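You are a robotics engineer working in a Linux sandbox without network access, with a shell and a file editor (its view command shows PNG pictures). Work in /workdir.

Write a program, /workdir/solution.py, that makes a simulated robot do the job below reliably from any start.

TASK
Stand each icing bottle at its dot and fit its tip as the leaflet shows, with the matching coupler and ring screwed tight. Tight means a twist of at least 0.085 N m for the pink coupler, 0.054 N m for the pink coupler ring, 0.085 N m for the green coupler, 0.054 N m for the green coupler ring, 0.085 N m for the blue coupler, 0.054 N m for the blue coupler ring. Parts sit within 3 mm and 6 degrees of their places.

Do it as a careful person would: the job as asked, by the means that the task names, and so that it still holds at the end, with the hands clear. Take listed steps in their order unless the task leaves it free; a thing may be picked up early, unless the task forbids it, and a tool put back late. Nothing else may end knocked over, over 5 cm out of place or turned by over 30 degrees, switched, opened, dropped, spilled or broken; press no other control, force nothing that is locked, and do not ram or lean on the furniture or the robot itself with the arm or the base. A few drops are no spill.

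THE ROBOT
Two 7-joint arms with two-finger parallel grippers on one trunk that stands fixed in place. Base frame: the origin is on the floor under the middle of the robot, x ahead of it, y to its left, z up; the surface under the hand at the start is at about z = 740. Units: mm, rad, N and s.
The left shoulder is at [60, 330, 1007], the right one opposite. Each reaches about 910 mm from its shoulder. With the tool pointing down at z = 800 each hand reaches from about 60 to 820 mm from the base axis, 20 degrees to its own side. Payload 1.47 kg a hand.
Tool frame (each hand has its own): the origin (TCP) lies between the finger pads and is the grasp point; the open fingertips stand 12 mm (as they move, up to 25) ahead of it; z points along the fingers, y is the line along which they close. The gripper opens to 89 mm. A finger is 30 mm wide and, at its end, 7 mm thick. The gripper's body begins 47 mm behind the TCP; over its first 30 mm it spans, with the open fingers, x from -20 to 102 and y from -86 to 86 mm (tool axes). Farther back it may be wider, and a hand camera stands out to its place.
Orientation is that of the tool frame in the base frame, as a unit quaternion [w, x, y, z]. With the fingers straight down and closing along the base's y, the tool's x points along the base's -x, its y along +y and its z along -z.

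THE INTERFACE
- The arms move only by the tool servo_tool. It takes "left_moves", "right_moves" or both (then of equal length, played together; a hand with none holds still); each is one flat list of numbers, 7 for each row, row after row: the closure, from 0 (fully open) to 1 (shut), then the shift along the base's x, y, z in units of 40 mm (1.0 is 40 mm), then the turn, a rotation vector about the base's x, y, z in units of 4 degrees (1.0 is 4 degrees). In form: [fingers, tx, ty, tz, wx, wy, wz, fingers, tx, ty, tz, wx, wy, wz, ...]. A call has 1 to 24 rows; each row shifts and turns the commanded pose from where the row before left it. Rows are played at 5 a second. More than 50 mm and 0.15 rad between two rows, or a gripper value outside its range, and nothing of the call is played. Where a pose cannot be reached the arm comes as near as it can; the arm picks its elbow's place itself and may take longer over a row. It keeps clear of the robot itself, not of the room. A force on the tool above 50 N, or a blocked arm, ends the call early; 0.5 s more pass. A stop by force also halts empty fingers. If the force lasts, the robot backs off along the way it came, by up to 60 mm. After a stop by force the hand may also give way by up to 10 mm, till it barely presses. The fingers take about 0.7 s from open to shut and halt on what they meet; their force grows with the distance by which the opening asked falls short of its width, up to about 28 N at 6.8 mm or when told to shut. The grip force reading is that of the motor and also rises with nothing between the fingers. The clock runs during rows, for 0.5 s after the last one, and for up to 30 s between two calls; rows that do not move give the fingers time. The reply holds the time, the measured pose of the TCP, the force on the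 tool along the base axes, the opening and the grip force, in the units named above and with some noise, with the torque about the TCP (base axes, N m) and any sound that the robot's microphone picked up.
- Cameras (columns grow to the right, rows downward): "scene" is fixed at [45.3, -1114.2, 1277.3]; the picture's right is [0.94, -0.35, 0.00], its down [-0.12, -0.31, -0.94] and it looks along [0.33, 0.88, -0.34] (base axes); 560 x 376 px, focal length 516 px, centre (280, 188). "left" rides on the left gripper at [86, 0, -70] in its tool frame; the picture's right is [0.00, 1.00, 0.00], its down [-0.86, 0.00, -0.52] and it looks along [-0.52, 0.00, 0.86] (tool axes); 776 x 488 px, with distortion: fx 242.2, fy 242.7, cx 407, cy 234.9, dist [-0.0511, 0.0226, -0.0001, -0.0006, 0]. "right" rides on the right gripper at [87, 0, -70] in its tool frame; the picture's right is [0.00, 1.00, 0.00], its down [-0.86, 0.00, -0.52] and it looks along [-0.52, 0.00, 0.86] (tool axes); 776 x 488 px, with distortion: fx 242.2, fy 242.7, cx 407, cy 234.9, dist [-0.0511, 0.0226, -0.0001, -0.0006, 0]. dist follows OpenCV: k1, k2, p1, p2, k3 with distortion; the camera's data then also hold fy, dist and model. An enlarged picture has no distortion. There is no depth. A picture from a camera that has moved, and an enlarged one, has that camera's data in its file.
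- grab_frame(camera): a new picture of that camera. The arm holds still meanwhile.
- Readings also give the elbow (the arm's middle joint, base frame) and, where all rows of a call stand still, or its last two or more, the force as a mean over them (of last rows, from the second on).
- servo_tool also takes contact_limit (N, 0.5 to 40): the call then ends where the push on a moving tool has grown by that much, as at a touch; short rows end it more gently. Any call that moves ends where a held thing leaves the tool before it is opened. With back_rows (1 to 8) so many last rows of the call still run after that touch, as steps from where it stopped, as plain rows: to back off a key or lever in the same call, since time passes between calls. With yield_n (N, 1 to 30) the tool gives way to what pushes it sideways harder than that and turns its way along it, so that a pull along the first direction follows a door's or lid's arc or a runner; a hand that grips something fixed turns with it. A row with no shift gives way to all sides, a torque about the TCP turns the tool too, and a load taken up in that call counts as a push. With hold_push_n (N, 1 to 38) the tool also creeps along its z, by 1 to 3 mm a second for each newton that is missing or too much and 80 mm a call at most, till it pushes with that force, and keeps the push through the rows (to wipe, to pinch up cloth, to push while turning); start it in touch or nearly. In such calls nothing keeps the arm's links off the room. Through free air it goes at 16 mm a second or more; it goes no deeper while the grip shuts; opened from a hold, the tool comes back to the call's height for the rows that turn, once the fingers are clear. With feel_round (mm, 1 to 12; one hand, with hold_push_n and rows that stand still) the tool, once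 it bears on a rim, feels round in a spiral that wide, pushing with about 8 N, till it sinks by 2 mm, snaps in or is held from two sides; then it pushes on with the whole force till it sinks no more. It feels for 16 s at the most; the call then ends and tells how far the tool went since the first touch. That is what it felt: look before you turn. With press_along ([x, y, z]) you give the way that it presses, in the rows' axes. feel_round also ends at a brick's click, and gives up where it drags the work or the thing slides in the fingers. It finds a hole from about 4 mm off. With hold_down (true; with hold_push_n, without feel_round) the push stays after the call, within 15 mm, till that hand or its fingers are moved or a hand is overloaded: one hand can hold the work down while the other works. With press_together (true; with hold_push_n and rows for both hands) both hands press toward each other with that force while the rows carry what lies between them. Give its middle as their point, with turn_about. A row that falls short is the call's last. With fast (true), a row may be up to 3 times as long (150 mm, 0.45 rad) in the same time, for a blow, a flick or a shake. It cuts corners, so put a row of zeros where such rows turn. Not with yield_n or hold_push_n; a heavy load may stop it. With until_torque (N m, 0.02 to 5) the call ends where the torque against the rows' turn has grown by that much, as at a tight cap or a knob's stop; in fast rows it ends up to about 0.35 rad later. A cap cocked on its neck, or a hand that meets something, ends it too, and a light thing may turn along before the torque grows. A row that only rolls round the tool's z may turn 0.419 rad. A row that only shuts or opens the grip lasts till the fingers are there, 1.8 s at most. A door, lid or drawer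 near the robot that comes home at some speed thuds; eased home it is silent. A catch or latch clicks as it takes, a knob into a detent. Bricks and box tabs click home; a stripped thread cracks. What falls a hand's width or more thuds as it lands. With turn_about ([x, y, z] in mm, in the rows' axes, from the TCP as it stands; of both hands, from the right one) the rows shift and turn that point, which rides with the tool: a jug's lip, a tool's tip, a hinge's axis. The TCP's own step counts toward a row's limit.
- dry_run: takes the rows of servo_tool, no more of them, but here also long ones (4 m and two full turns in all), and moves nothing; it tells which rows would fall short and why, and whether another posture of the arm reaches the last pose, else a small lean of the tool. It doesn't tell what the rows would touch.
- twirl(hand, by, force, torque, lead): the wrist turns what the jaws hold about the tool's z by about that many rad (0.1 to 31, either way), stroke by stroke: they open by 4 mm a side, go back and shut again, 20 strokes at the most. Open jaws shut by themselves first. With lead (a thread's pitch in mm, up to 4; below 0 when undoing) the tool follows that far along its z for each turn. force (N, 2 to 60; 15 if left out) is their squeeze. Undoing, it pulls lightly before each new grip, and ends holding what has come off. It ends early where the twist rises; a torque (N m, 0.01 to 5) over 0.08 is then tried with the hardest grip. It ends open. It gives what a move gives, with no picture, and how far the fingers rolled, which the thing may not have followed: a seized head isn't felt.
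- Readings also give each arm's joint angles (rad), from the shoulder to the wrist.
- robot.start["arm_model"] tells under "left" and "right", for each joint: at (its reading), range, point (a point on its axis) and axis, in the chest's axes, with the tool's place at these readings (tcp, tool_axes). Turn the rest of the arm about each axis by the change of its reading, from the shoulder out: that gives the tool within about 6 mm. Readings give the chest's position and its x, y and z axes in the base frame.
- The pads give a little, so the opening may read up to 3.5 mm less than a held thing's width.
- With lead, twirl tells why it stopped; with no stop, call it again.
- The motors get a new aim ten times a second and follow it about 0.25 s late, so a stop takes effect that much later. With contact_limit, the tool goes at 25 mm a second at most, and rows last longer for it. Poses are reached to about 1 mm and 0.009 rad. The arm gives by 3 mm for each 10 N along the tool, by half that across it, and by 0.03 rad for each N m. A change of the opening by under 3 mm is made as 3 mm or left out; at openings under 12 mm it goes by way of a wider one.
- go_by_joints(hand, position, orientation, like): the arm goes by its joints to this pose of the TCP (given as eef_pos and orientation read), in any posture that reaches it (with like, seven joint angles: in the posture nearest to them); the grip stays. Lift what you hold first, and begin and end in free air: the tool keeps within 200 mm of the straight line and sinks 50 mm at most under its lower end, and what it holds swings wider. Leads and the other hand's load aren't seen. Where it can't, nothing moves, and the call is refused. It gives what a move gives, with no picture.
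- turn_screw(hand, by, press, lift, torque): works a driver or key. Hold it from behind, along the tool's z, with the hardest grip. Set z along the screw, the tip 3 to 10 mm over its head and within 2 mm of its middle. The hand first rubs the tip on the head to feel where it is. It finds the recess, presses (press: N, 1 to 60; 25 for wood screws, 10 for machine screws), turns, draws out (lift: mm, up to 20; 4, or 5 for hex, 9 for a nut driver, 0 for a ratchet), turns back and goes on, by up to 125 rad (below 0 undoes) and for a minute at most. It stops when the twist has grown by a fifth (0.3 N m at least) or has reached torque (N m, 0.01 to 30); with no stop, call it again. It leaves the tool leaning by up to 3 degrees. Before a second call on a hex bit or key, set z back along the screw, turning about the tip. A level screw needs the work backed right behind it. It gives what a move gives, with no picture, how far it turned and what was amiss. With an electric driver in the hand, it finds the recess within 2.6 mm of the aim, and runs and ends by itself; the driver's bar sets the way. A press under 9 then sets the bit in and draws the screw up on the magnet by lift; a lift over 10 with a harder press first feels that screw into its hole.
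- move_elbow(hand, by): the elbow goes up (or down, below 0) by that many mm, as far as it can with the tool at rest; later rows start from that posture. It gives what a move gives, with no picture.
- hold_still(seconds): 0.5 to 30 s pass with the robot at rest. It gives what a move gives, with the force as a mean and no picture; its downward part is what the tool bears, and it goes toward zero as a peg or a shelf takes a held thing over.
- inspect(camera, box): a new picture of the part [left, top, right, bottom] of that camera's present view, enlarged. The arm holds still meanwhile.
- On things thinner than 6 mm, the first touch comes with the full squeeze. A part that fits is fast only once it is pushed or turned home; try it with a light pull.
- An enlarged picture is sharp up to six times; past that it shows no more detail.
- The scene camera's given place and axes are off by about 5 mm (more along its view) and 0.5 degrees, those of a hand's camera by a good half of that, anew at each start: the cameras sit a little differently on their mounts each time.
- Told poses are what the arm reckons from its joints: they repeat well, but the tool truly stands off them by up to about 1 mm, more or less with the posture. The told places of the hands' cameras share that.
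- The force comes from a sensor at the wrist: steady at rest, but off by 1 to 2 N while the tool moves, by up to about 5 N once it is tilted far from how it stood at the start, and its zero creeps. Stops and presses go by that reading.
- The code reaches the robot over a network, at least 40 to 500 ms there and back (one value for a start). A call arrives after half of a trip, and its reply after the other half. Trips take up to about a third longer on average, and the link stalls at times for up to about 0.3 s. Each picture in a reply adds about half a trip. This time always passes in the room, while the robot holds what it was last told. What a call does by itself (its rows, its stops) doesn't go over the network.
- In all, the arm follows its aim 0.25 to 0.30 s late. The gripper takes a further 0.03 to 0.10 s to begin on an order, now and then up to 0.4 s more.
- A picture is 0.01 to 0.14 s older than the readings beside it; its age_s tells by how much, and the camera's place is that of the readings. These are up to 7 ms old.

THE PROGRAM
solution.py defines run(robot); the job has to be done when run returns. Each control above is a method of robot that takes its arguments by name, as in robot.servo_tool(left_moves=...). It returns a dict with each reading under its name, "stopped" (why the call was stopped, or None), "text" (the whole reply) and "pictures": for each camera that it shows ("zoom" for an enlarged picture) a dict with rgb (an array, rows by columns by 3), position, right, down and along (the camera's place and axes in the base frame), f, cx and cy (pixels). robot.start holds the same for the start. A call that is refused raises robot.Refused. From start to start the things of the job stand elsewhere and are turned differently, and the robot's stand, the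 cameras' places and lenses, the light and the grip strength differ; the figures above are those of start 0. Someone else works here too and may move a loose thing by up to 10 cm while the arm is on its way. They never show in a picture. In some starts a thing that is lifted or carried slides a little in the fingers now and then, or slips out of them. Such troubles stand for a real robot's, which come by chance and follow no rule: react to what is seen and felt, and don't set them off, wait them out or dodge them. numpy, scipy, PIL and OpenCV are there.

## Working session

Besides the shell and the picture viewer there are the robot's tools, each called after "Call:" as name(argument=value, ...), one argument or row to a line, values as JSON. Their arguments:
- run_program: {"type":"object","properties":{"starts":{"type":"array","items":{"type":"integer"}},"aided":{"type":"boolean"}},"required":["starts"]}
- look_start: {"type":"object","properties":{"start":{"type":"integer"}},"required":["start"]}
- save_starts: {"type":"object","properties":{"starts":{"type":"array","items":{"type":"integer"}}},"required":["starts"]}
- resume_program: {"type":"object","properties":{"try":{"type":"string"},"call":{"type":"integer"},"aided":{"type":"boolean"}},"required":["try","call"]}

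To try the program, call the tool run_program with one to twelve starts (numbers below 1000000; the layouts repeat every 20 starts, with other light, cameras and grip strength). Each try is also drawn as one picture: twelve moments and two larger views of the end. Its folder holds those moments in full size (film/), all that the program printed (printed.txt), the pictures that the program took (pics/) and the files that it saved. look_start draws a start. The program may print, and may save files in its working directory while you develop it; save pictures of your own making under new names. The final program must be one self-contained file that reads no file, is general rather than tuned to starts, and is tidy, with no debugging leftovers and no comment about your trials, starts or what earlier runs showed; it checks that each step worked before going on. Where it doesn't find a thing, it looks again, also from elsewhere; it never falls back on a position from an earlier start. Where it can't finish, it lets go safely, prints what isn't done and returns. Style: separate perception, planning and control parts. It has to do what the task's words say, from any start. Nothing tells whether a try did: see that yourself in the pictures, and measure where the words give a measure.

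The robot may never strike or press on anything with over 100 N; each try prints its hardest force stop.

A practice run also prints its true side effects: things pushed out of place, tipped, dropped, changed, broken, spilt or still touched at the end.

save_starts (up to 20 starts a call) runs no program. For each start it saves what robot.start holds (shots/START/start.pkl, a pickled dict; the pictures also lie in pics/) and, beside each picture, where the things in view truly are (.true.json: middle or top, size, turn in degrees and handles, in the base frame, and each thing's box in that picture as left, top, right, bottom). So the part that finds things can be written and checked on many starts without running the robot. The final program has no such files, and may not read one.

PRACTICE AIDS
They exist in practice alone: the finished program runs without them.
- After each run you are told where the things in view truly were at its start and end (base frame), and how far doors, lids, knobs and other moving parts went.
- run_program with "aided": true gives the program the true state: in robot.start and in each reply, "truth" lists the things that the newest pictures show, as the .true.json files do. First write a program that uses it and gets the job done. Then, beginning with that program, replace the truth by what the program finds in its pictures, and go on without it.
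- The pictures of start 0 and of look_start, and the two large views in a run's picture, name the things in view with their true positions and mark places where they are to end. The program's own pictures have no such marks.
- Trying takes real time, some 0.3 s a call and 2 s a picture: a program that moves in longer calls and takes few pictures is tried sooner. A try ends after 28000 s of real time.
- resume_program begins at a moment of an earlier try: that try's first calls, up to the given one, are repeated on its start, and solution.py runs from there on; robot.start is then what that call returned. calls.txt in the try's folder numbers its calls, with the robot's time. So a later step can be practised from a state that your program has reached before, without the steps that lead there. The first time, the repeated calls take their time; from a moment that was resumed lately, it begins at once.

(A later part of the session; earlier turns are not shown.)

Call:
run_program(
  starts=[600,601,602,603,604,605,606,607,608,609,610,611],
)

```text
start 600: the program ran to its end; ended at 908 s after 327 calls; force stops 0; side effects: none; picture: runs/035_start600/film.png
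truly, at the start (base frame, mm): icing bottle stand middle [465.0, 36.0, 758.0], turned -171.0 degrees; pink icing bottle middle [444.0, 271.0, 787.0], turned 48.0 degrees; gold star tip middle [539.0, -212.0, 757.0], turned 66.0 degrees; green icing bottle middle [502.0, 526.0, 787.0], turned 127.0 degrees; copper leaf tip middle [574.0, -85.0, 757.0], turned 49.0 degrees; blue icing bottle middle [583.0, 301.0, 787.0], turned 54.0 degrees; steel round tip middle [665.0, -212.0, 757.0], turned -40.0 degrees; pink coupler middle [471.0, 351.0, 757.0], turned -120.0 degrees; pink coupler ring middle [504.0, -145.0, 746.0], turned -36.0 degrees; green coupler middle [400.0, 350.0, 757.0], turned 53.0 degrees; green coupler ring middle [481.0, -365.0, 746.0], turned -165.0 degrees; blue coupler middle [306.0, 414.0, 757.0], turned 109.0 degrees; blue coupler ring middle [394.0, -121.0, 746.0], turned -103.0 degrees; icing bottle leaflet middle [768.0, 108.0, 873.0], turned -89.0 degrees
truly, at the end (base frame, mm): icing bottle stand middle [465.0, 36.0, 758.0], turned -171.0 degrees; pink icing bottle middle [550.0, 39.0, 793.0], turned 8.0 degrees; gold star tip middle [550.0, 40.0, 870.0], turned 86.0 degrees; green icing bottle middle [466.0, 26.0, 793.0], turned 97.0 degrees; copper leaf tip middle [466.0, 25.0, 870.0], turned 34.0 degrees; blue icing bottle middle [382.0, 13.0, 793.0], turned 96.0 degrees; steel round tip middle [382.0, 13.0, 870.0], turned -36.0 degrees; pink coupler middle [550.0, 39.0, 846.0], turned -124.0 degrees; pink coupler ring middle [550.0, 39.0, 852.0], turned -37.0 degrees; green coupler middle [466.0, 26.0, 846.0], turned 41.0 degrees; green coupler ring middle [466.0, 26.0, 852.0], turned -167.0 degrees; blue coupler middle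 [382.0, 13.0, 846.0], turned 103.0 degrees; blue coupler ring middle [382.0, 13.0, 852.0], turned -105.0 degrees; icing bottle leaflet middle [768.0, 108.0, 873.0], turned -89.0 degrees
All three bottles are fitted.

start 601: the program ran to its end; ended at 791 s after 323 calls; force stops 0; side effects: none; picture: runs/035_start601/film.png
truly, at the start (base frame, mm): icing bottle stand middle [470.0, -122.0, 758.0], turned -9.0 degrees; pink icing bottle middle [423.0, 32.0, 787.0], turned -74.0 degrees; gold star tip middle [588.0, -405.0, 757.0], turned -41.0 degrees; green icing bottle middle [536.0, 312.0, 787.0], turned -3.0 degrees; copper leaf tip middle [497.0, -296.0, 757.0], turned -55.0 degrees; blue icing bottle middle [559.0, 50.0, 787.0], turned -115.0 degrees; steel round tip middle [444.0, -229.0, 757.0], turned 73.0 degrees; pink coupler middle [309.0, 100.0, 757.0], turned 111.0 degrees; pink coupler ring middle [445.0, -421.0, 746.0], turned -121.0 degrees; green coupler middle [501.0, 164.0, 757.0], turned -52.0 degrees; green coupler ring middle [300.0, -487.0, 746.0], turned -92.0 degrees; blue coupler middle [321.0, 271.0, 757.0], turned -85.0 degrees; blue coupler ring middle [313.0, -252.0, 746.0], turned 138.0 degrees; icing bottle leaflet middle [761.0, -41.0, 873.0], turned -80.0 degrees
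truly, at the end (base frame, mm): icing bottle stand middle [470.0, -122.0, 758.0], turned -9.0 degrees; pink icing bottle middle [388.0, -99.0, 793.0], turned -99.0 degrees; gold star tip middle [388.0, -99.0, 870.0], turned -43.0 degrees; green icing bottle middle [472.0, -113.0, 793.0], turned -9.0 degrees; copper leaf tip middle [472.0, -113.0, 870.0], turned -47.0 degrees; blue icing bottle middle [556.0, -125.0, 793.0], turned -101.0 degrees; steel round tip middle [556.0, -125.0, 870.0], turned 111.0 degrees; pink coupler middle [388.0, -99.0, 846.0], turned 128.0 degrees; pink coupler ring middle [388.0, -99.0, 852.0], turned -116.0 degrees; green coupler middle [472.0, -113.0, 846.0], turned -73.0 degrees; green coupler ring middle [472.0, -113.0, 852.0], turned -91.0 degrees; blue coupler middle [556.0, -125.0, 846.0], turned -93.0 degrees; blue coupler ring middle [556.0, -125.0, 852.0], turned 127.0 degrees; icing bottle leaflet middle [761.0, -41.0, 873.0], turned -80.0 degrees
All three bottles are fitted.

start 602: the program ran to its end; ended at 906 s after 400 calls; force stops 0; side effects: none; picture: runs/035_start602/film.png
truly, at the start (base frame, mm): icing bottle stand middle [658.0, -124.0, 758.0], turned 86.0 degrees; pink icing bottle middle [820.0, 121.0, 787.0], turned -137.0 degrees; gold star tip middle [604.0, -521.0, 757.0], turned 136.0 degrees; green icing bottle middle [783.0, 218.0, 787.0], turned 26.0 degrees; copper leaf tip middle [705.0, -338.0, 757.0], turned -114.0 degrees; blue icing bottle middle [704.0, 97.0, 787.0], turned 33.0 degrees; steel round tip middle [646.0, -465.0, 757.0], turned -16.0 degrees; pink coupler middle [533.0, -40.0, 757.0], turned -149.0 degrees; pink coupler ring middle [516.0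, -268.0, 746.0], turned 119.0 degrees; green coupler middle [452.0, 80.0, 757.0], turned 84.0 degrees; green coupler ring middle [583.0, -426.0, 746.0], turned -105.0 degrees; blue coupler middle [618.0, 104.0, 757.0], turned 159.0 degrees; blue coupler ring middle [633.0, -310.0, 746.0], turned 174.0 degrees
truly, at the end (base frame, mm): icing bottle stand middle [658.0, -124.0, 758.0], turned 86.0 degrees; pink icing bottle middle [642.0, -208.0, 793.0], turned -93.0 degrees; gold star tip middle [642.0, -208.0, 870.0], turned 139.0 degrees; green icing bottle middle [648.0, -123.0, 793.0], turned -95.0 degrees; copper leaf tip middle [648.0, -123.0, 870.0], turned -125.0 degrees; blue icing bottle middle [655.0, -39.0, 793.0], turned -6.0 degrees; steel round tip middle [655.0, -39.0, 870.0], turned 7.0 degrees; pink coupler middle [642.0, -208.0, 846.0], turned -152.0 degrees; pink coupler ring middle [642.0, -208.0, 852.0], turned 126.0 degrees; green coupler middle [648.0, -123.0, 846.0], turned 87.0 degrees; green coupler ring middle [648.0, -123.0, 852.0], turned -74.0 degrees; blue coupler middle [655.0, -39.0, 846.0], turned 161.0 degrees; blue coupler ring middle [655.0, -39.0, 852.0], turned -178.0 degrees; icing bottle leaflet middle [859.0, -221.0, 873.0], turned -89.0 degrees
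green bottle: the stand is not in its place
green bottle: stopped in row 24 (left hand): the held thing left the tool; the commanded pose is now the measured one
green bottle: the stand is not in its place
green bottle: stopped in row 6 (left hand): the held thing left the tool; the commanded pose is now the measured one
All three bottles are fitted.

start 603: the program ran to its end; ended at 940 s after 345 calls; force stops 0; side effects: none; picture: runs/035_start603/film.png
truly, at the start (base frame, mm): icing bottle stand middle [537.0, -103.0, 758.0], turned -88.0 degrees; pink icing bottle middle [540.0, 89.0, 787.0], turned 150.0 degrees; gold star tip middle [697.0, -398.0, 757.0], turned 143.0 degrees; green icing bottle middle [618.0, 201.0, 787.0], turned -15.0 degrees; copper leaf tip middle [529.0, -348.0, 757.0], turned 31.0 degrees; blue icing bottle middle [666.0, -37.0, 787.0], turned 72.0 degrees; steel round tip middle [494.0, -285.0, 757.0], turned 157.0 degrees; pink coupler middle [414.0, 43.0, 757.0], turned 144.0 degrees; pink coupler ring middle [359.0, -384.0, 746.0], turned -130.0 degrees; green coupler middle [475.0, 159.0, 757.0], turned -42.0 degrees; green coupler ring middle [495.0, -416.0, 746.0], turned 112.0 degrees; blue coupler middle [415.0, 347.0, 757.0], turned -52.0 degrees; blue coupler ring middle [452.0, -171.0, 746.0], turned -1.0 degrees; icing bottle leaflet middle [825.0, 43.0, 873.0], turned -86.0 degrees
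truly, at the end (base frame, mm): icing bottle stand middle [537.0, -103.0, 758.0], turned -88.0 degrees; pink icing bottle middle [544.0, -17.0, 793.0], turned 93.0 degrees; gold star tip middle [544.0, -17.0, 870.0], turned 151.0 degrees; green icing bottle middle [547.0, -102.0, 793.0], turned -88.0 degrees; copper leaf tip middle [548.0, -102.0, 870.0], turned 44.0 degrees; blue icing bottle middle [550.0, -187.0, 793.0], turned 90.0 degrees; steel round tip middle [550.0, -187.0, 870.0], turned 142.0 degrees; pink coupler middle [544.0, -17.0, 846.0], turned 146.0 degrees; pink coupler ring middle [544.0, -17.0, 852.0], turned -116.0 degrees; green coupler middle [547.0, -102.0, 846.0], turned -37.0 degrees; green coupler ring middle [547.0, -102.0, 852.0], turned 104.0 degrees; blue coupler middle [550.0, -187.0, 846.0], turned -59.0 degrees; blue coupler ring middle [550.0, -187.0, 852.0], turned 7.0 degrees; icing bottle leaflet middle [825.0, 43.0, 873.0], turned -86.0 degrees
All three bottles are fitted.

start 604: the program ran to its end; ended at 785 s after 333 calls; force stops 0; side effects: none; picture: runs/035_start604/film.png
truly, at the start (base frame, mm): icing bottle stand middle [534.0, 84.0, 758.0], turned 101.0 degrees; pink icing bottle middle [741.0, 317.0, 787.0], turned -90.0 degrees; gold star tip middle [525.0, -239.0, 757.0], turned 111.0 degrees; green icing bottle middle [496.0, 501.0, 787.0], turned -18.0 degrees; copper leaf tip middle [674.0, -46.0, 757.0], turned -167.0 degrees; blue icing bottle middle [619.0, 276.0, 787.0], turned -26.0 degrees; steel round tip middle [574.0, -175.0, 757.0], turned 48.0 degrees; pink coupler middle [419.0, 209.0, 757.0], turned 21.0 degrees; pink coupler ring middle [451.0, -191.0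, 746.0], turned 121.0 degrees; green coupler middle [497.0, 288.0, 757.0], turned -156.0 degrees; green coupler ring middle [451.0, -290.0, 746.0], turned 144.0 degrees; blue coupler middle [417.0, 388.0, 757.0], turned -171.0 degrees; blue coupler ring middle [506.0, -139.0, 746.0], turned -18.0 degrees
truly, at the end (base frame, mm): icing bottle stand middle [534.0, 84.0, 758.0], turned 101.0 degrees; pink icing bottle middle [540.0, -2.0, 793.0], turned -81.0 degrees; gold star tip middle [540.0, -1.0, 870.0], turned 118.0 degrees; green icing bottle middle [524.0, 82.0, 793.0], turned 9.0 degrees; copper leaf tip middle [524.0, 81.0, 870.0], turned -165.0 degrees; blue icing bottle middle [507.0, 165.0, 793.0], turned 9.0 degrees; steel round tip middle [508.0, 166.0, 870.0], turned 49.0 degrees; pink coupler middle [540.0, -2.0, 846.0], turned 18.0 degrees; pink coupler ring middle [540.0, -2.0, 852.0], turned 119.0 degrees; green coupler middle [524.0, 82.0, 846.0], turned -151.0 degrees; green coupler ring middle [524.0, 82.0, 852.0], turned -166.0 degrees; blue coupler middle [507.0, 165.0, 846.0], turned -172.0 degrees; blue coupler ring middle [507.0, 165.0, 852.0], turned 7.0 degrees; icing bottle leaflet middle [841.0, -46.0, 873.0], turned -78.0 degrees
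All three bottles are fitted.

start 605: the program ran to its end; ended at 854 s after 336 calls; force stops 0; side effects: none; picture: runs/035_start605/film.png
truly, at the start (base frame, mm): icing bottle stand middle [564.0, -32.0, 758.0], turned -117.0 degrees; pink icing bottle middle [733.0, 303.0, 787.0], turned -35.0 degrees; gold star tip middle [659.0, -271.0, 757.0], turned -114.0 degrees; green icing bottle middle [776.0, 383.0, 787.0], turned -121.0 degrees; copper leaf tip middle [712.0, -270.0, 757.0], turned -157.0 degrees; blue icing bottle middle [671.0, 163.0, 787.0], turned 49.0 degrees; steel round tip middle [653.0, -208.0, 757.0], turned -19.0 degrees; pink coupler middle [526.0, 180.0, 757.0], turned -12.0 degrees; pink coupler ring middle [504.0, -355.0, 746.0], turned 140.0 degrees; green coupler middle [597.0, 209.0, 757.0], turned 17.0 degrees; green coupler ring middle [497.0, -487.0, 746.0], turned 6.0 degrees; blue coupler middle [485.0, 394.0, 757.0], turned -45.0 degrees; blue coupler ring middle [486.0, -245.0, 746.0], turned 3.0 degrees
truly, at the end (base frame, mm): icing bottle stand middle [564.0, -32.0, 758.0], turned -117.0 degrees; pink icing bottle middle [611.0, 39.0, 793.0], turned -28.0 degrees; gold star tip middle [611.0, 40.0, 870.0], turned -117.0 degrees; green icing bottle middle [573.0, -37.0, 793.0], turned 153.0 degrees; copper leaf tip middle [572.0, -37.0, 870.0], turned -89.0 degrees; blue icing bottle middle [533.0, -112.0, 793.0], turned -28.0 degrees; steel round tip middle [533.0, -113.0, 870.0], turned -22.0 degrees; pink coupler middle [611.0, 39.0, 846.0], turned -23.0 degrees; pink coupler ring middle [611.0, 39.0, 852.0], turned 147.0 degrees; green coupler middle [573.0, -37.0, 846.0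], turned 24.0 degrees; green coupler ring middle [573.0, -37.0, 852.0], turned -2.0 degrees; blue coupler middle [533.0, -112.0, 846.0], turned -51.0 degrees; blue coupler ring middle [533.0, -112.0, 852.0], turned 14.0 degrees; icing bottle leaflet middle [878.0, -137.0, 873.0], turned -98.0 degrees
All three bottles are fitted.

start 606: the program ran to its end; ended at 826 s after 330 calls; force stops 0; side effects: none; picture: runs/035_start606/film.png
truly, at the start (base frame, mm): icing bottle stand middle [486.0, -131.0, 758.0], turned 0.0 degrees; pink icing bottle middle [673.0, 179.0, 787.0], turned -118.0 degrees; gold star tip middle [501.0, -335.0, 757.0], turned 22.0 degrees; green icing bottle middle [542.0, 275.0, 787.0], turned -3.0 degrees; copper leaf tip middle [608.0, -255.0, 757.0], turned 93.0 degrees; blue icing bottle middle [539.0, 80.0, 787.0], turned -37.0 degrees; steel round tip middle [560.0, -312.0, 757.0], turned -75.0 degrees; pink coupler middle [444.0, 60.0, 757.0], turned -130.0 degrees; pink coupler ring middle [425.0, -378.0, 746.0], turned 177.0 degrees; green coupler middle [318.0, 190.0, 757.0], turned -25.0 degrees; green coupler ring middle [350.0, -466.0, 746.0], turned -117.0 degrees; blue coupler middle [432.0, 334.0, 757.0], turned -40.0 degrees; blue coupler ring middle [438.0, -224.0, 746.0], turned 80.0 degrees; icing bottle leaflet middle [777.0, -155.0, 873.0], turned -89.0 degrees
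truly, at the end (base frame, mm): icing bottle stand middle [486.0, -131.0, 758.0], turned 0.0 degrees; pink icing bottle middle [401.0, -120.0, 793.0], turned -179.0 degrees; gold star tip middle [401.0, -120.0, 870.0], turned 23.0 degrees; green icing bottle middle [486.0, -120.0, 793.0], turned 1.0 degrees; copper leaf tip middle [486.0, -120.0, 870.0], turned 83.0 degrees; blue icing bottle middle [571.0, -121.0, 793.0], turned -92.0 degrees; steel round tip middle [571.0, -121.0, 870.0], turned -89.0 degrees; pink coupler middle [401.0, -120.0, 846.0], turned -112.0 degrees; pink coupler ring middle [401.0, -120.0, 852.0], turned 171.0 degrees; green coupler middle [486.0, -120.0, 846.0], turned -46.0 degrees; green coupler ring middle [486.0, -120.0, 852.0], turned -155.0 degrees; blue coupler middle [571.0, -121.0, 846.0], turned -54.0 degrees; blue coupler ring middle [571.0, -121.0, 852.0], turned 114.0 degrees; icing bottle leaflet middle [777.0, -155.0, 873.0], turned -89.0 degrees
All three bottles are fitted.

start 607: the program ran to its end; ended at 779 s after 325 calls; force stops 0; side effects: none; picture: runs/035_start607/film.png
truly, at the start (base frame, mm): icing bottle stand middle [492.0, -28.0, 758.0], turned -125.0 degrees; pink icing bottle middle [563.0, 287.0, 787.0], turned 175.0 degrees; gold star tip middle [631.0, -317.0, 757.0], turned -168.0 degrees; green icing bottle middle [627.0, 359.0, 787.0], turned -55.0 degrees; copper leaf tip middle [530.0, -211.0, 757.0], turned -105.0 degrees; blue icing bottle middle [500.0, 187.0, 787.0], turned -120.0 degrees; steel round tip middle [630.0, -212.0, 757.0], turned 66.0 degrees; pink coupler middle [414.0, 169.0, 757.0], turned -180.0 degrees; pink coupler ring middle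 [484.0, -271.0, 746.0], turned -30.0 degrees; green coupler middle [416.0, 235.0, 757.0], turned 69.0 degrees; green coupler ring middle [537.0, -355.0, 746.0], turned -164.0 degrees; blue coupler middle [452.0, 325.0, 757.0], turned 175.0 degrees; blue coupler ring middle [423.0, -279.0, 746.0], turned 54.0 degrees; icing bottle leaflet middle [774.0, -30.0, 873.0], turned -91.0 degrees
truly, at the end (base frame, mm): icing bottle stand middle [492.0, -28.0, 758.0], turned -125.0 degrees; pink icing bottle middle [548.0, 36.0, 793.0], turned 143.0 degrees; gold star tip middle [548.0, 36.0, 870.0], turned -147.0 degrees; green icing bottle middle [500.0, -34.0, 793.0], turned -36.0 degrees; copper leaf tip middle [499.0, -34.0, 870.0], turned -100.0 degrees; blue icing bottle middle [452.0, -104.0, 793.0], turned -124.0 degrees; steel round tip middle [452.0, -103.0, 870.0], turned 80.0 degrees; pink coupler middle [548.0, 36.0, 846.0], turned 172.0 degrees; pink coupler ring middle [548.0, 36.0, 852.0], turned -31.0 degrees; green coupler middle [500.0, -34.0, 846.0], turned 74.0 degrees; green coupler ring middle [500.0, -34.0, 852.0], turned -161.0 degrees; blue coupler middle [452.0, -104.0, 846.0], turned 173.0 degrees; blue coupler ring middle [452.0, -104.0, 852.0], turned 46.0 degrees; icing bottle leaflet middle [774.0, -30.0, 873.0], turned -91.0 degrees
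All three bottles are fitted.

start 608: the program ran to its end; ended at 840 s after 325 calls; force stops 0; side effects: none; picture: runs/035_start608/film.png
truly, at the start (base frame, mm): icing bottle stand middle [420.0, -177.0, 758.0], turned -98.0 degrees; pink icing bottle middle [637.0, 106.0, 787.0], turned 66.0 degrees; gold star tip middle [443.0, -396.0, 757.0], turned -174.0 degrees; green icing bottle middle [555.0, 221.0, 787.0], turned 11.0 degrees; copper leaf tip middle [481.0, -413.0, 757.0], turned -176.0 degrees; blue icing bottle middle [511.0, 31.0, 787.0], turned 25.0 degrees; steel round tip middle [579.0, -305.0, 757.0], turned 36.0 degrees; pink coupler middle [285.0, 24.0, 757.0], turned -98.0 degrees; pink coupler ring middle [277.0, -391.0, 746.0], turned -31.0 degrees; green coupler middle [353.0, 135.0, 757.0], turned 52.0 degrees; green coupler ring middle [440.0, -478.0, 746.0], turned 13.0 degrees; blue coupler middle [428.0, 110.0, 757.0], turned 0.0 degrees; blue coupler ring middle [309.0, -308.0, 746.0], turned 1.0 degrees
truly, at the end (base frame, mm): icing bottle stand middle [420.0, -177.0, 758.0], turned -98.0 degrees; pink icing bottle middle [440.0, -94.0, 793.0], turned -8.0 degrees; gold star tip middle [441.0, -95.0, 870.0], turned -163.0 degrees; green icing bottle middle [429.0, -178.0, 793.0], turned -99.0 degrees; copper leaf tip middle [429.0, -179.0, 870.0], turned -160.0 degrees; blue icing bottle middle [418.0, -262.0, 793.0], turned 81.0 degrees; steel round tip middle [418.0, -262.0, 870.0], turned 26.0 degrees; pink coupler middle [440.0, -94.0, 846.0], turned -109.0 degrees; pink coupler ring middle [440.0, -94.0, 852.0], turned -30.0 degrees; green coupler middle [429.0, -178.0, 846.0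], turned 56.0 degrees; green coupler ring middle [429.0, -178.0, 852.0], turned 10.0 degrees; blue coupler middle [418.0, -262.0, 846.0], turned 3.0 degrees; blue coupler ring middle [418.0, -262.0, 852.0], turned 14.0 degrees; icing bottle leaflet middle [725.0, -199.0, 873.0], turned -84.0 degrees
All three bottles are fitted.

start 609: the program ran to its end; ended at 843 s after 317 calls; force stops 0; side effects: none; picture: runs/035_start609/film.png
truly, at the start (base frame, mm): icing bottle stand middle [446.0, -134.0, 758.0], turned -120.0 degrees; pink icing bottle middle [571.0, 184.0, 787.0], turned 33.0 degrees; gold star tip middle [573.0, -455.0, 757.0], turned -131.0 degrees; green icing bottle middle [441.0, 251.0, 787.0], turned 130.0 degrees; copper leaf tip middle [534.0, -380.0, 757.0], turned 62.0 degrees; blue icing bottle middle [500.0, 60.0, 787.0], turned 134.0 degrees; steel round tip middle [503.0, -322.0, 757.0], turned -116.0 degrees; pink coupler middle [302.0, -50.0, 757.0], turned -80.0 degrees; pink coupler ring middle [342.0, -379.0, 746.0], turned -46.0 degrees; green coupler middle [430.0, 71.0, 757.0], turned -172.0 degrees; green coupler ring middle [468.0, -466.0, 746.0], turned 16.0 degrees; blue coupler middle [341.0, 173.0, 757.0], turned 113.0 degrees; blue coupler ring middle [379.0, -318.0, 746.0], turned -81.0 degrees
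truly, at the end (base frame, mm): icing bottle stand middle [446.0, -134.0, 758.0], turned -120.0 degrees; pink icing bottle middle [497.0, -65.0, 793.0], turned -32.0 degrees; gold star tip middle [497.0, -65.0, 870.0], turned -134.0 degrees; green icing bottle middle [455.0, -139.0, 793.0], turned 148.0 degrees; copper leaf tip middle [455.0, -139.0, 870.0], turned 108.0 degrees; blue icing bottle middle [413.0, -213.0, 793.0], turned 149.0 degrees; steel round tip middle [413.0, -213.0, 870.0], turned -114.0 degrees; pink coupler middle [497.0, -65.0, 846.0], turned -88.0 degrees; pink coupler ring middle [497.0, -65.0, 852.0], turned -52.0 degrees; green coupler middle [455.0, -139.0, 846.0], turned 179.0 degrees; green coupler ring middle [455.0, -139.0, 852.0], turned 13.0 degrees; blue coupler middle [413.0, -213.0, 846.0], turned -170.0 degrees; blue coupler ring middle [413.0, -213.0, 852.0], turned -79.0 degrees; icing bottle leaflet middle [787.0, -148.0, 873.0], turned -97.0 degrees
All three bottles are fitted.

start 610: the program ran to its end; ended at 785 s after 335 calls; force stops 0; side effects: none; picture: runs/035_start610/film.png
truly, at the start (base frame, mm): icing bottle stand middle [434.0, -72.0, 758.0], turned -91.0 degrees; pink icing bottle middle [468.0, 314.0, 787.0], turned -94.0 degrees; gold star tip middle [489.0, -336.0, 757.0], turned 68.0 degrees; green icing bottle middle [541.0, 302.0, 787.0], turned -171.0 degrees; copper leaf tip middle [377.0, -266.0, 757.0], turned -120.0 degrees; blue icing bottle middle [513.0, 161.0, 787.0], turned 29.0 degrees; steel round tip middle [566.0, -219.0, 757.0], turned -1.0 degrees; pink coupler middle [305.0, 147.0, 757.0], turned 123.0 degrees; pink coupler ring middle [301.0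, -251.0, 746.0], turned 32.0 degrees; green coupler middle [401.0, 135.0, 757.0], turned -55.0 degrees; green coupler ring middle [333.0, -420.0, 746.0], turned 50.0 degrees; blue coupler middle [317.0, 358.0, 757.0], turned 159.0 degrees; blue coupler ring middle [262.0, -101.0, 746.0], turned -172.0 degrees; icing bottle leaflet middle [732.0, -66.0, 873.0], turned -82.0 degrees
truly, at the end (base frame, mm): icing bottle stand middle [434.0, -72.0, 758.0], turned -91.0 degrees; pink icing bottle middle [445.0, 13.0, 793.0], turned -92.0 degrees; gold star tip middle [445.0, 13.0, 870.0], turned 81.0 degrees; green icing bottle middle [444.0, -73.0, 793.0], turned 88.0 degrees; copper leaf tip middle [444.0, -73.0, 870.0], turned -99.0 degrees; blue icing bottle middle [442.0, -158.0, 793.0], turned -2.0 degrees; steel round tip middle [442.0, -158.0, 870.0], turned -6.0 degrees; pink coupler middle [445.0, 13.0, 846.0], turned 134.0 degrees; pink coupler ring middle [445.0, 13.0, 852.0], turned 25.0 degrees; green coupler middle [444.0, -73.0, 846.0], turned -43.0 degrees; green coupler ring middle [444.0, -73.0, 852.0], turned 57.0 degrees; blue coupler middle [442.0, -158.0, 846.0], turned 160.0 degrees; blue coupler ring middle [442.0, -158.0, 852.0], turned 162.0 degrees; icing bottle leaflet middle [732.0, -66.0, 873.0], turned -82.0 degrees
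All three bottles are fitted.

start 611: the program ran to its end; ended at 943 s after 349 calls; force stops 0; side effects: none; picture: runs/035_start611/film.png
truly, at the start (base frame, mm): icing bottle stand middle [443.0, -61.0, 758.0], turned 14.0 degrees; pink icing bottle middle [528.0, 238.0, 787.0], turned 132.0 degrees; gold star tip middle [552.0, -381.0, 757.0], turned 162.0 degrees; green icing bottle middle [406.0, 406.0, 787.0], turned 109.0 degrees; copper leaf tip middle [545.0, -210.0, 757.0], turned -58.0 degrees; blue icing bottle middle [559.0, 119.0, 787.0], turned 114.0 degrees; steel round tip middle [574.0, -290.0, 757.0], turned 127.0 degrees; pink coupler middle [359.0, 103.0, 757.0], turned 65.0 degrees; pink coupler ring middle [301.0, -302.0, 746.0], turned 55.0 degrees; green coupler middle [434.0, 60.0, 757.0], turned 161.0 degrees; green coupler ring middle [345.0, -411.0, 746.0], turned -28.0 degrees; blue coupler middle [316.0, 250.0, 757.0], turned -155.0 degrees; blue coupler ring middle [304.0, -185.0, 746.0], turned -4.0 degrees; icing bottle leaflet middle [767.0, -88.0, 873.0], turned -91.0 degrees
truly, at the end (base frame, mm): icing bottle stand middle [443.0, -61.0, 758.0], turned 14.0 degrees; pink icing bottle middle [358.0, -72.0, 793.0], turned 103.0 degrees; gold star tip middle [358.0, -72.0, 870.0], turned 160.0 degrees; green icing bottle middle [440.0, -51.0, 793.0], turned 103.0 degrees; copper leaf tip middle [440.0, -51.0, 870.0], turned -61.0 degrees; blue icing bottle middle [523.0, -31.0, 793.0], turned 103.0 degrees; steel round tip middle [522.0, -31.0, 870.0], turned 140.0 degrees; pink coupler middle [358.0, -72.0, 846.0], turned 63.0 degrees; pink coupler ring middle [358.0, -72.0, 852.0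], turned 57.0 degrees; green coupler middle [440.0, -51.0, 846.0], turned 135.0 degrees; green coupler ring middle [440.0, -51.0, 852.0], turned -36.0 degrees; blue coupler middle [523.0, -31.0, 846.0], turned -156.0 degrees; blue coupler ring middle [523.0, -31.0, 852.0], turned 0.0 degrees; icing bottle leaflet middle [767.0, -88.0, 873.0], turned -91.0 degrees
All three bottles are fitted.
```

```bash
cd /workdir && cp solution.py tools/solution_035.py && ls runs/035_start602 && ls runs/035_start602/pics | wc -l && cat runs/035_start602/printed.txt && sed -n 1,130p runs/035_start602/calls.txt | cut -c1-150
```

```text
calls.txt
film
film.png
pics
printed.txt
solution.py
200
green bottle: the stand is not in its place
green bottle: stopped in row 24 (left hand): the held thing left the tool; the commanded pose is now the measured one
green bottle: the stand is not in its place
green bottle: stopped in row 6 (left hand): the held thing left the tool; the commanded pose is now the measured one
All three bottles are fitted.
1 2.2 s go_by_joints
2 4.2 s servo_tool
3 4.3 s grab_frame
4 6.6 s servo_tool
5 6.8 s grab_frame
6 9.9 s servo_tool
7 10.0 s grab_frame
8 12.5 s servo_tool
9 12.6 s grab_frame
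10 15.6 s servo_tool
11 15.7 s grab_frame
12 18.0 s servo_tool
13 18.1 s grab_frame
14 21.3 s go_by_joints
15 25.6 s servo_tool
16 26.8 s go_by_joints
17 28.8 s servo_tool
18 28.9 s grab_frame
19 31.2 s servo_tool
20 31.3 s grab_frame
21 34.5 s servo_tool
22 34.5 s grab_frame
23 37.1 s servo_tool
24 37.2 s grab_frame
25 40.1 s servo_tool
26 40.4 s grab_frame
27 42.7 s servo_tool
28 42.8 s grab_frame
29 55.7 s dry_run
30 57.8 s go_by_joints
31 63.2 s servo_tool
32 64.0 s servo_tool
33 64.1 s grab_frame
34 64.5 s inspect
35 64.8 s dry_run
36 66.4 s servo_tool
37 69.7 s servo_tool
38 70.9 s servo_tool
39 72.1 s servo_tool
40 73.4 s servo_tool
41 74.6 s servo_tool
42 76.2 s servo_tool
43 76.2 s inspect
44 81.5 s servo_tool
45 81.6 s inspect
46 83.0 s servo_tool
47 84.2 s servo_tool
48 85.5 s servo_tool
49 86.7 s servo_tool
50 88.0 s servo_tool
51 90.2 s servo_tool
52 92.4 s servo_tool
53 93.9 s servo_tool
54 95.5 s servo_tool
55 95.6 s inspect
56 96.0 s dry_run
57 99.6 s servo_tool
58 99.7 s grab_frame
59 100.0 s inspect
60 100.4 s dry_run
61 102.0 s servo_tool
62 105.2 s servo_tool
63 106.5 s servo_tool
64 107.7 s servo_tool
65 109.0 s servo_tool
66 110.7 s servo_tool
67 110.8 s inspect
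68 116.6 s servo_tool
69 118.0 s servo_tool
70 118.1 s inspect
71 119.8 s servo_tool
72 125.6 s servo_tool
73 127.0 s servo_tool
74 128.3 s servo_tool
75 129.7 s servo_tool
76 132.8 s servo_tool
77 132.8 s grab_frame
78 135.5 s servo_tool
79 135.6 s grab_frame
80 135.9 s inspect
81 136.2 s inspect
82 139.2 s servo_tool
83 139.3 s grab_frame
84 142.5 s servo_tool
85 144.3 s move_elbow
86 145.2 s go_by_joints
87 148.6 s servo_tool
88 148.8 s inspect
89 150.0 s dry_run
90 152.2 s servo_tool
91 152.3 s grab_frame
92 152.6 s inspect
93 152.9 s dry_run
94 154.5 s servo_tool
95 157.8 s servo_tool
96 159.0 s servo_tool
97 160.2 s servo_tool
98 161.5 s servo_tool
99 162.7 s servo_tool
100 164.5 s servo_tool
101 164.6 s inspect
102 170.4 s servo_tool
103 171.8 s servo_tool
104 171.9 s inspect
105 173.6 s servo_tool
106 179.1 s servo_tool
107 180.1 s servo_tool
108 181.6 s servo_tool
109 183.0 s servo_tool
110 184.3 s servo_tool
111 185.7 s servo_tool
112 188.8 s servo_tool
113 188.9 s grab_frame
114 191.6 s servo_tool
115 191.7 s grab_frame
116 191.9 s inspect
117 192.2 s inspect
118 196.0 s servo_tool
119 196.1 s grab_frame
120 199.7 s servo_tool
121 199.8 s inspect
122 201.1 s dry_run
123 203.3 s servo_tool
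124 203.4 s grab_frame
125 203.7 s inspect
126 204.0 s dry_run
127 205.8 s servo_tool
128 209.1 s servo_tool
129 210.5 s servo_tool
130 211.8 s servo_tool
```

View /workdir/runs/035_start602/film.png

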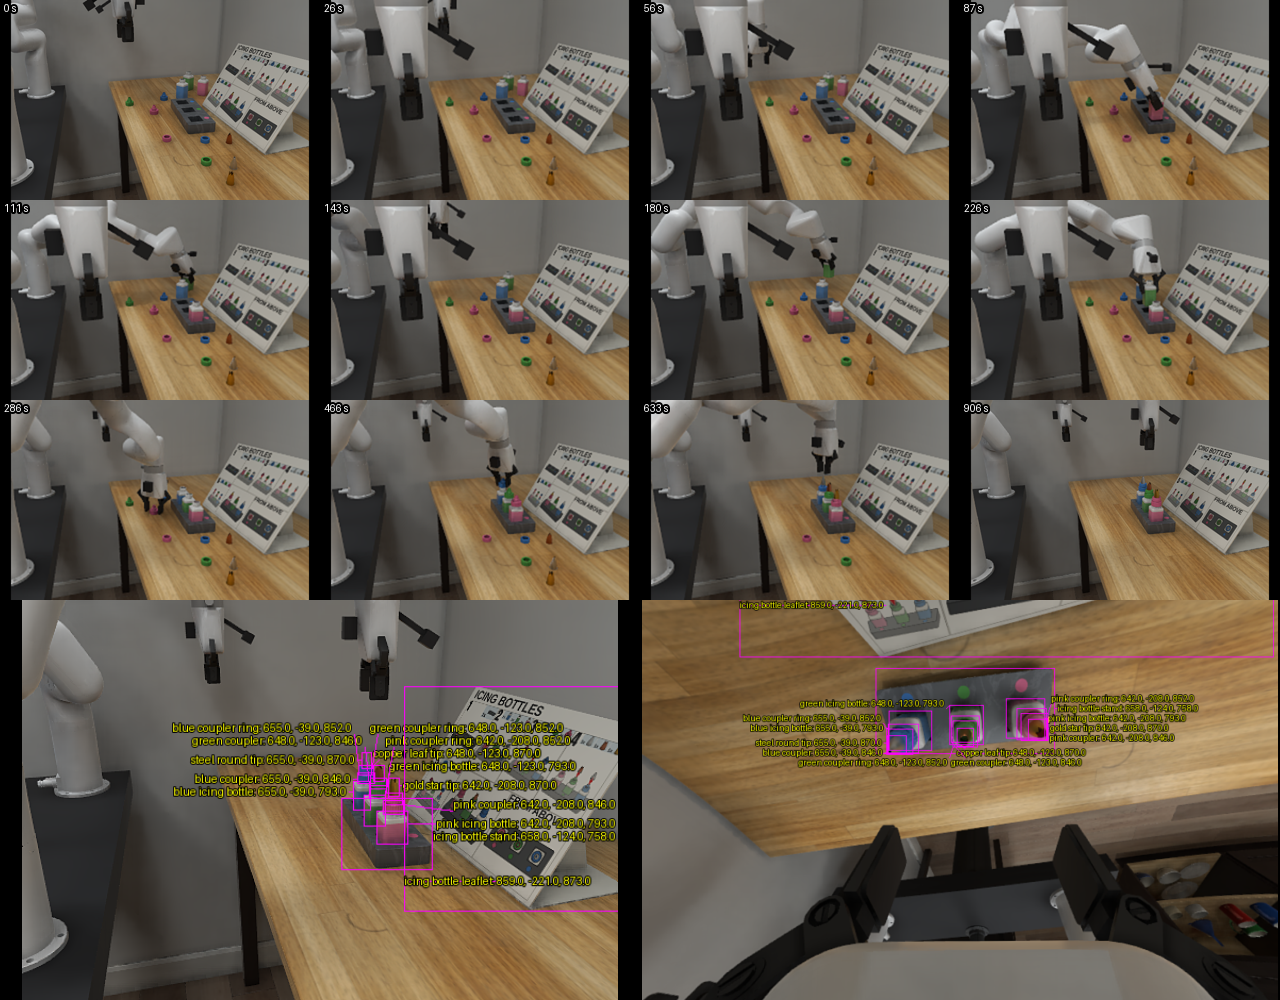

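```bash
cd /workdir && ls runs/035_start602/pics | grep png | sed -n 14,50p | tr '\n' ' '; cat dev/show.py; cat src/36_scene.py
```

```text
032_left.png 035_left.png 042_left.png 043_zoom.png 054_zoom.png 057_zoom.png 069_zoom.png 073_left.png 074_zoom.png 083_zoom.png 088_zoom.png 097_left.png 099_left.png 100_zoom.png 101_zoom.png 103_left.png 109_zoom.png 113_left.png 114_zoom.png 124_zoom.png 128_zoom.png 138_left.png 141_left.png 142_zoom.png 143_zoom.png 145_left.png 147_zoom.png 151_left.png 152_zoom.png 162_zoom.png 165_zoom.png 175_zoom.png 179_left.png 180_zoom.png 187_zoom.png 190_zoom.png 199_zoom.png import sys; sys.path.insert(0,'/workdir/tools')
from dv import *
"""show.py dir scale cols pics... : pictures with the episode's result laid over"""
R=Run(sys.argv[1]); ims=[]
for i in map(int,sys.argv[4:]):
    es=[e for e in R.episodes if e['pic']==abs(i)]
    v=R.view(abs(i))
    im=overlay(v,[(SOL[e['part']],Pose(*e['result'])) for e in es[-1:] if i>0],boxes=True)
    cv2.putText(im,str(abs(i)),(5,25),0,.8,(255,0,0),2); ims.append(im)
mont(ims,'/workdir/view/a.png',int(sys.argv[3]),float(sys.argv[2]))


@dataclass(frozen=True)
class Berth:
    """The place in the stand on which a part is set down."""
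    point: np.ndarray   # for the middle of its foot
    yaw: float          # of a square opening, otherwise None
    lead_in: float      # how far above the point its foot first has to fit round or into something


class Scene:
    """What is known of the table, the stand and the parts."""
    CELL = 10.0

    def __init__(self):
        self.parts = [Part(step, colour) for step in LEAFLET_STEPS for colour in COLOURS]
        self.stand = self.stand_pose = None
        self.offsets = {}   # by colour, how far a stack was seen to stand off the middle of its pocket
        self.fixtures = np.zeros((0, 3))
        self.bare = np.zeros((0, 3))
        self.wall = None   # its y; it stands to the left

    def placed(self, without=None):
        """The parts whose places are known."""
        return [part for part in self.parts if part is not without and part.pose is not None and not part.lost]

    def things(self, without=None):
        """The bodies whose places are known, with their poses."""
        return [(part.solid, part.pose) for part in self.placed(without)] + [(self.stand, self.stand_pose)]

    def below(self, part):
        """The parts that have to be in place before this one, from the bottle up."""
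        return [other for other in self.parts[:self.parts.index(part)] if other.colour == part.colour]

    def stack_tops(self):
        """Of each stack the topmost part, and the next one if that has got lost and may be there."""
        tops = []
        for colour in COLOURS:
            stack = [part for part in self.parts if part.colour == colour]
            count = sum(part.mounted for part in stack)
            tops += stack[:count][-1:] + [part for part in stack[count:count + 1] if part.lost]
        return tops

    def seat(self, part):
        """The pose that the part is to end in."""
        foot = self.stand.pocket(part.colour) + self.offsets.get(part.colour, 0)
        return self.stand_pose @ Pose(foot + UP * part.kind.seat)

    def centre_stack(self, colour, point):
        """Take it that the axis of this stack runs through the point."""
        self.offsets[colour] = (self.stand_pose.inward(point) - self.stand.pocket(colour)) * [1, 1, 0]

    def berth(self, part):
        kind = part.kind
        return Berth(self.seat(part).origin + UP * (kind.entry - kind.seat),
                     self.stand_pose.yaw if part.solid.square else None, kind.approach - kind.entry)

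    def move_stand(self, pose):
        for part in self.parts:
            if part.mounted:
                part.pose = pose @ self.stand_pose.inverse() @ part.pose
        self.stand_pose, self.offsets = pose, {}

    def on_table(self, place):
        """What lies beyond the table or the foot of the leaflet is no part, whatever it looks like."""
        return not len(self.bare) or np.linalg.norm(self.bare[:, :2] - place[:2], axis=1).min() < 90

    def on_stand(self, place):
        return np.all(np.abs(self.stand_pose.inward([*place[:2], TABLE])[:2]) < StandBody.HALF)

    def surface_at(self, place):
        return np.array([place[0], place[1], TABLE + (StandBody.TOP if self.on_stand(place) else 0)])

    def room_at(self, places, obstacles):
        """How far each place is from the nearest obstacle; nothing off the bare table."""
        room, astray = (cKDTree(points[:, :2]).query(places[:, :2])[0] for points in (obstacles, self.bare))
        return room * (astray < self.CELL)

    def taken(self, place, by):
        """Whether another part or one of the stand's dots is known to be at the place."""
        dot = self.stand_pose.outward([self.stand.places[by.colour], StandBody.DOT_Y, 0])
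        return flat_distance(place, dot) < 6 or any(
            flat_distance(place, part.middle) < part.solid.radius + 4 for part in self.placed(without=by))

    def match_stand(self, views, pivot):
        return refine(views, self.stand, self.stand_pose, pivot, [2, 2, 0, 0, 0, 0.02], self.things()[:-1], 3)

    def follow_stand(self, views):
        """Find the stand in the views, where it was or elsewhere; returns whether it is seen."""
        match = self.match_stand(views, self.stand_pose)
        if match.edges > 0.35 and match.paint > 0.5:
            return True
        found = find_stand(views)
        if found:
            self.move_stand(found[1])
        return bool(found)

    def review(self, view):
        """Follow the stand and the loose parts in this view, in case someone has moved them."""
        if flat_distance(self.stand_pose.origin, view.hand.origin) < 350:
            self.follow_stand([view])
        for part in self.placed():
            if part.mounted or flat_distance(part.middle, view.hand.origin) > 250:
                continue
            match = match_near(view, part, part.pose, self.things(without=part), 5)
            if match.seen > 0.45 and not convincing(part, match):
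                matches = find_part([view], part, self, part.middle, 130)
                part.pose = matches[0].pose if matches else part.pose

    def map_table(self, views):
        """Find the bare table, and take whatever else stands on it or behind it as a fixture."""
        grid = level_grid(TABLE_LOW, TABLE_HIGH, self.CELL, TABLE)
        wood = np.max([view.sample(view.paint("wood"), grid) for view in views], axis=0) > 0.5
        wood = cv2.morphologyEx(wood.astype(np.uint8), cv2.MORPH_OPEN, np.ones((3, 3)))
        _, labels, stats, _ = cv2.connectedComponentsWithStats(wood, connectivity=4)
        table = (labels == 1 + np.argmax(stats[1:, cv2.CC_STAT_AREA])).astype(np.uint8)
        for body, pose in self.things():
            cells = (pose.outward(body.skin)[:, 1::-1] - TABLE_LOW[::-1]) / self.CELL
            footprint = cv2.fillConvexPoly(np.zeros_like(table), cv2.convexHull(np.round(cells).astype(np.int32)), 1)
            table |= cv2.dilate(footprint, np.ones((3, 3)))
        table = cv2.morphologyEx(table, cv2.MORPH_CLOSE, np.ones((5, 5)))
        self.bare = grid[cv2.erode(table, np.ones((11, 11)), borderValue=0) > 0]
        front = TABLE_LOW[0] + self.CELL * np.argmax(table.sum(1) > 0.5 * table.sum(1).max())
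        self.wall = TABLE_HIGH[1] - self.CELL * np.argmax(table.sum(0)[::-1] > 0.4 * table.sum(0).max())
        # Things such as the leaflet lean back from their foot. Small patches only lie hidden behind a bottle.
        blocked = (table == 0) & (grid[..., 0] > front + 60) & (grid[..., 1] < self.wall)
        blocked = cv2.morphologyEx(blocked.astype(np.uint8), cv2.MORPH_OPEN, np.ones((7, 7))) > 0
        depth = cv2.distanceTransform(1 - table, cv2.DIST_L2, 5) * self.CELL
        leaning = blocked & (depth < 200)
        slope = grid[leaning] + UP * np.minimum(2 * depth[leaning], 270)[:, None]
        wall = [[x, self.wall, z] for x in np.arange(0, 1000, 20) for z in TABLE + np.arange(0, 500, 20)]
        self.fixtures = np.concatenate([slope, wall])
```

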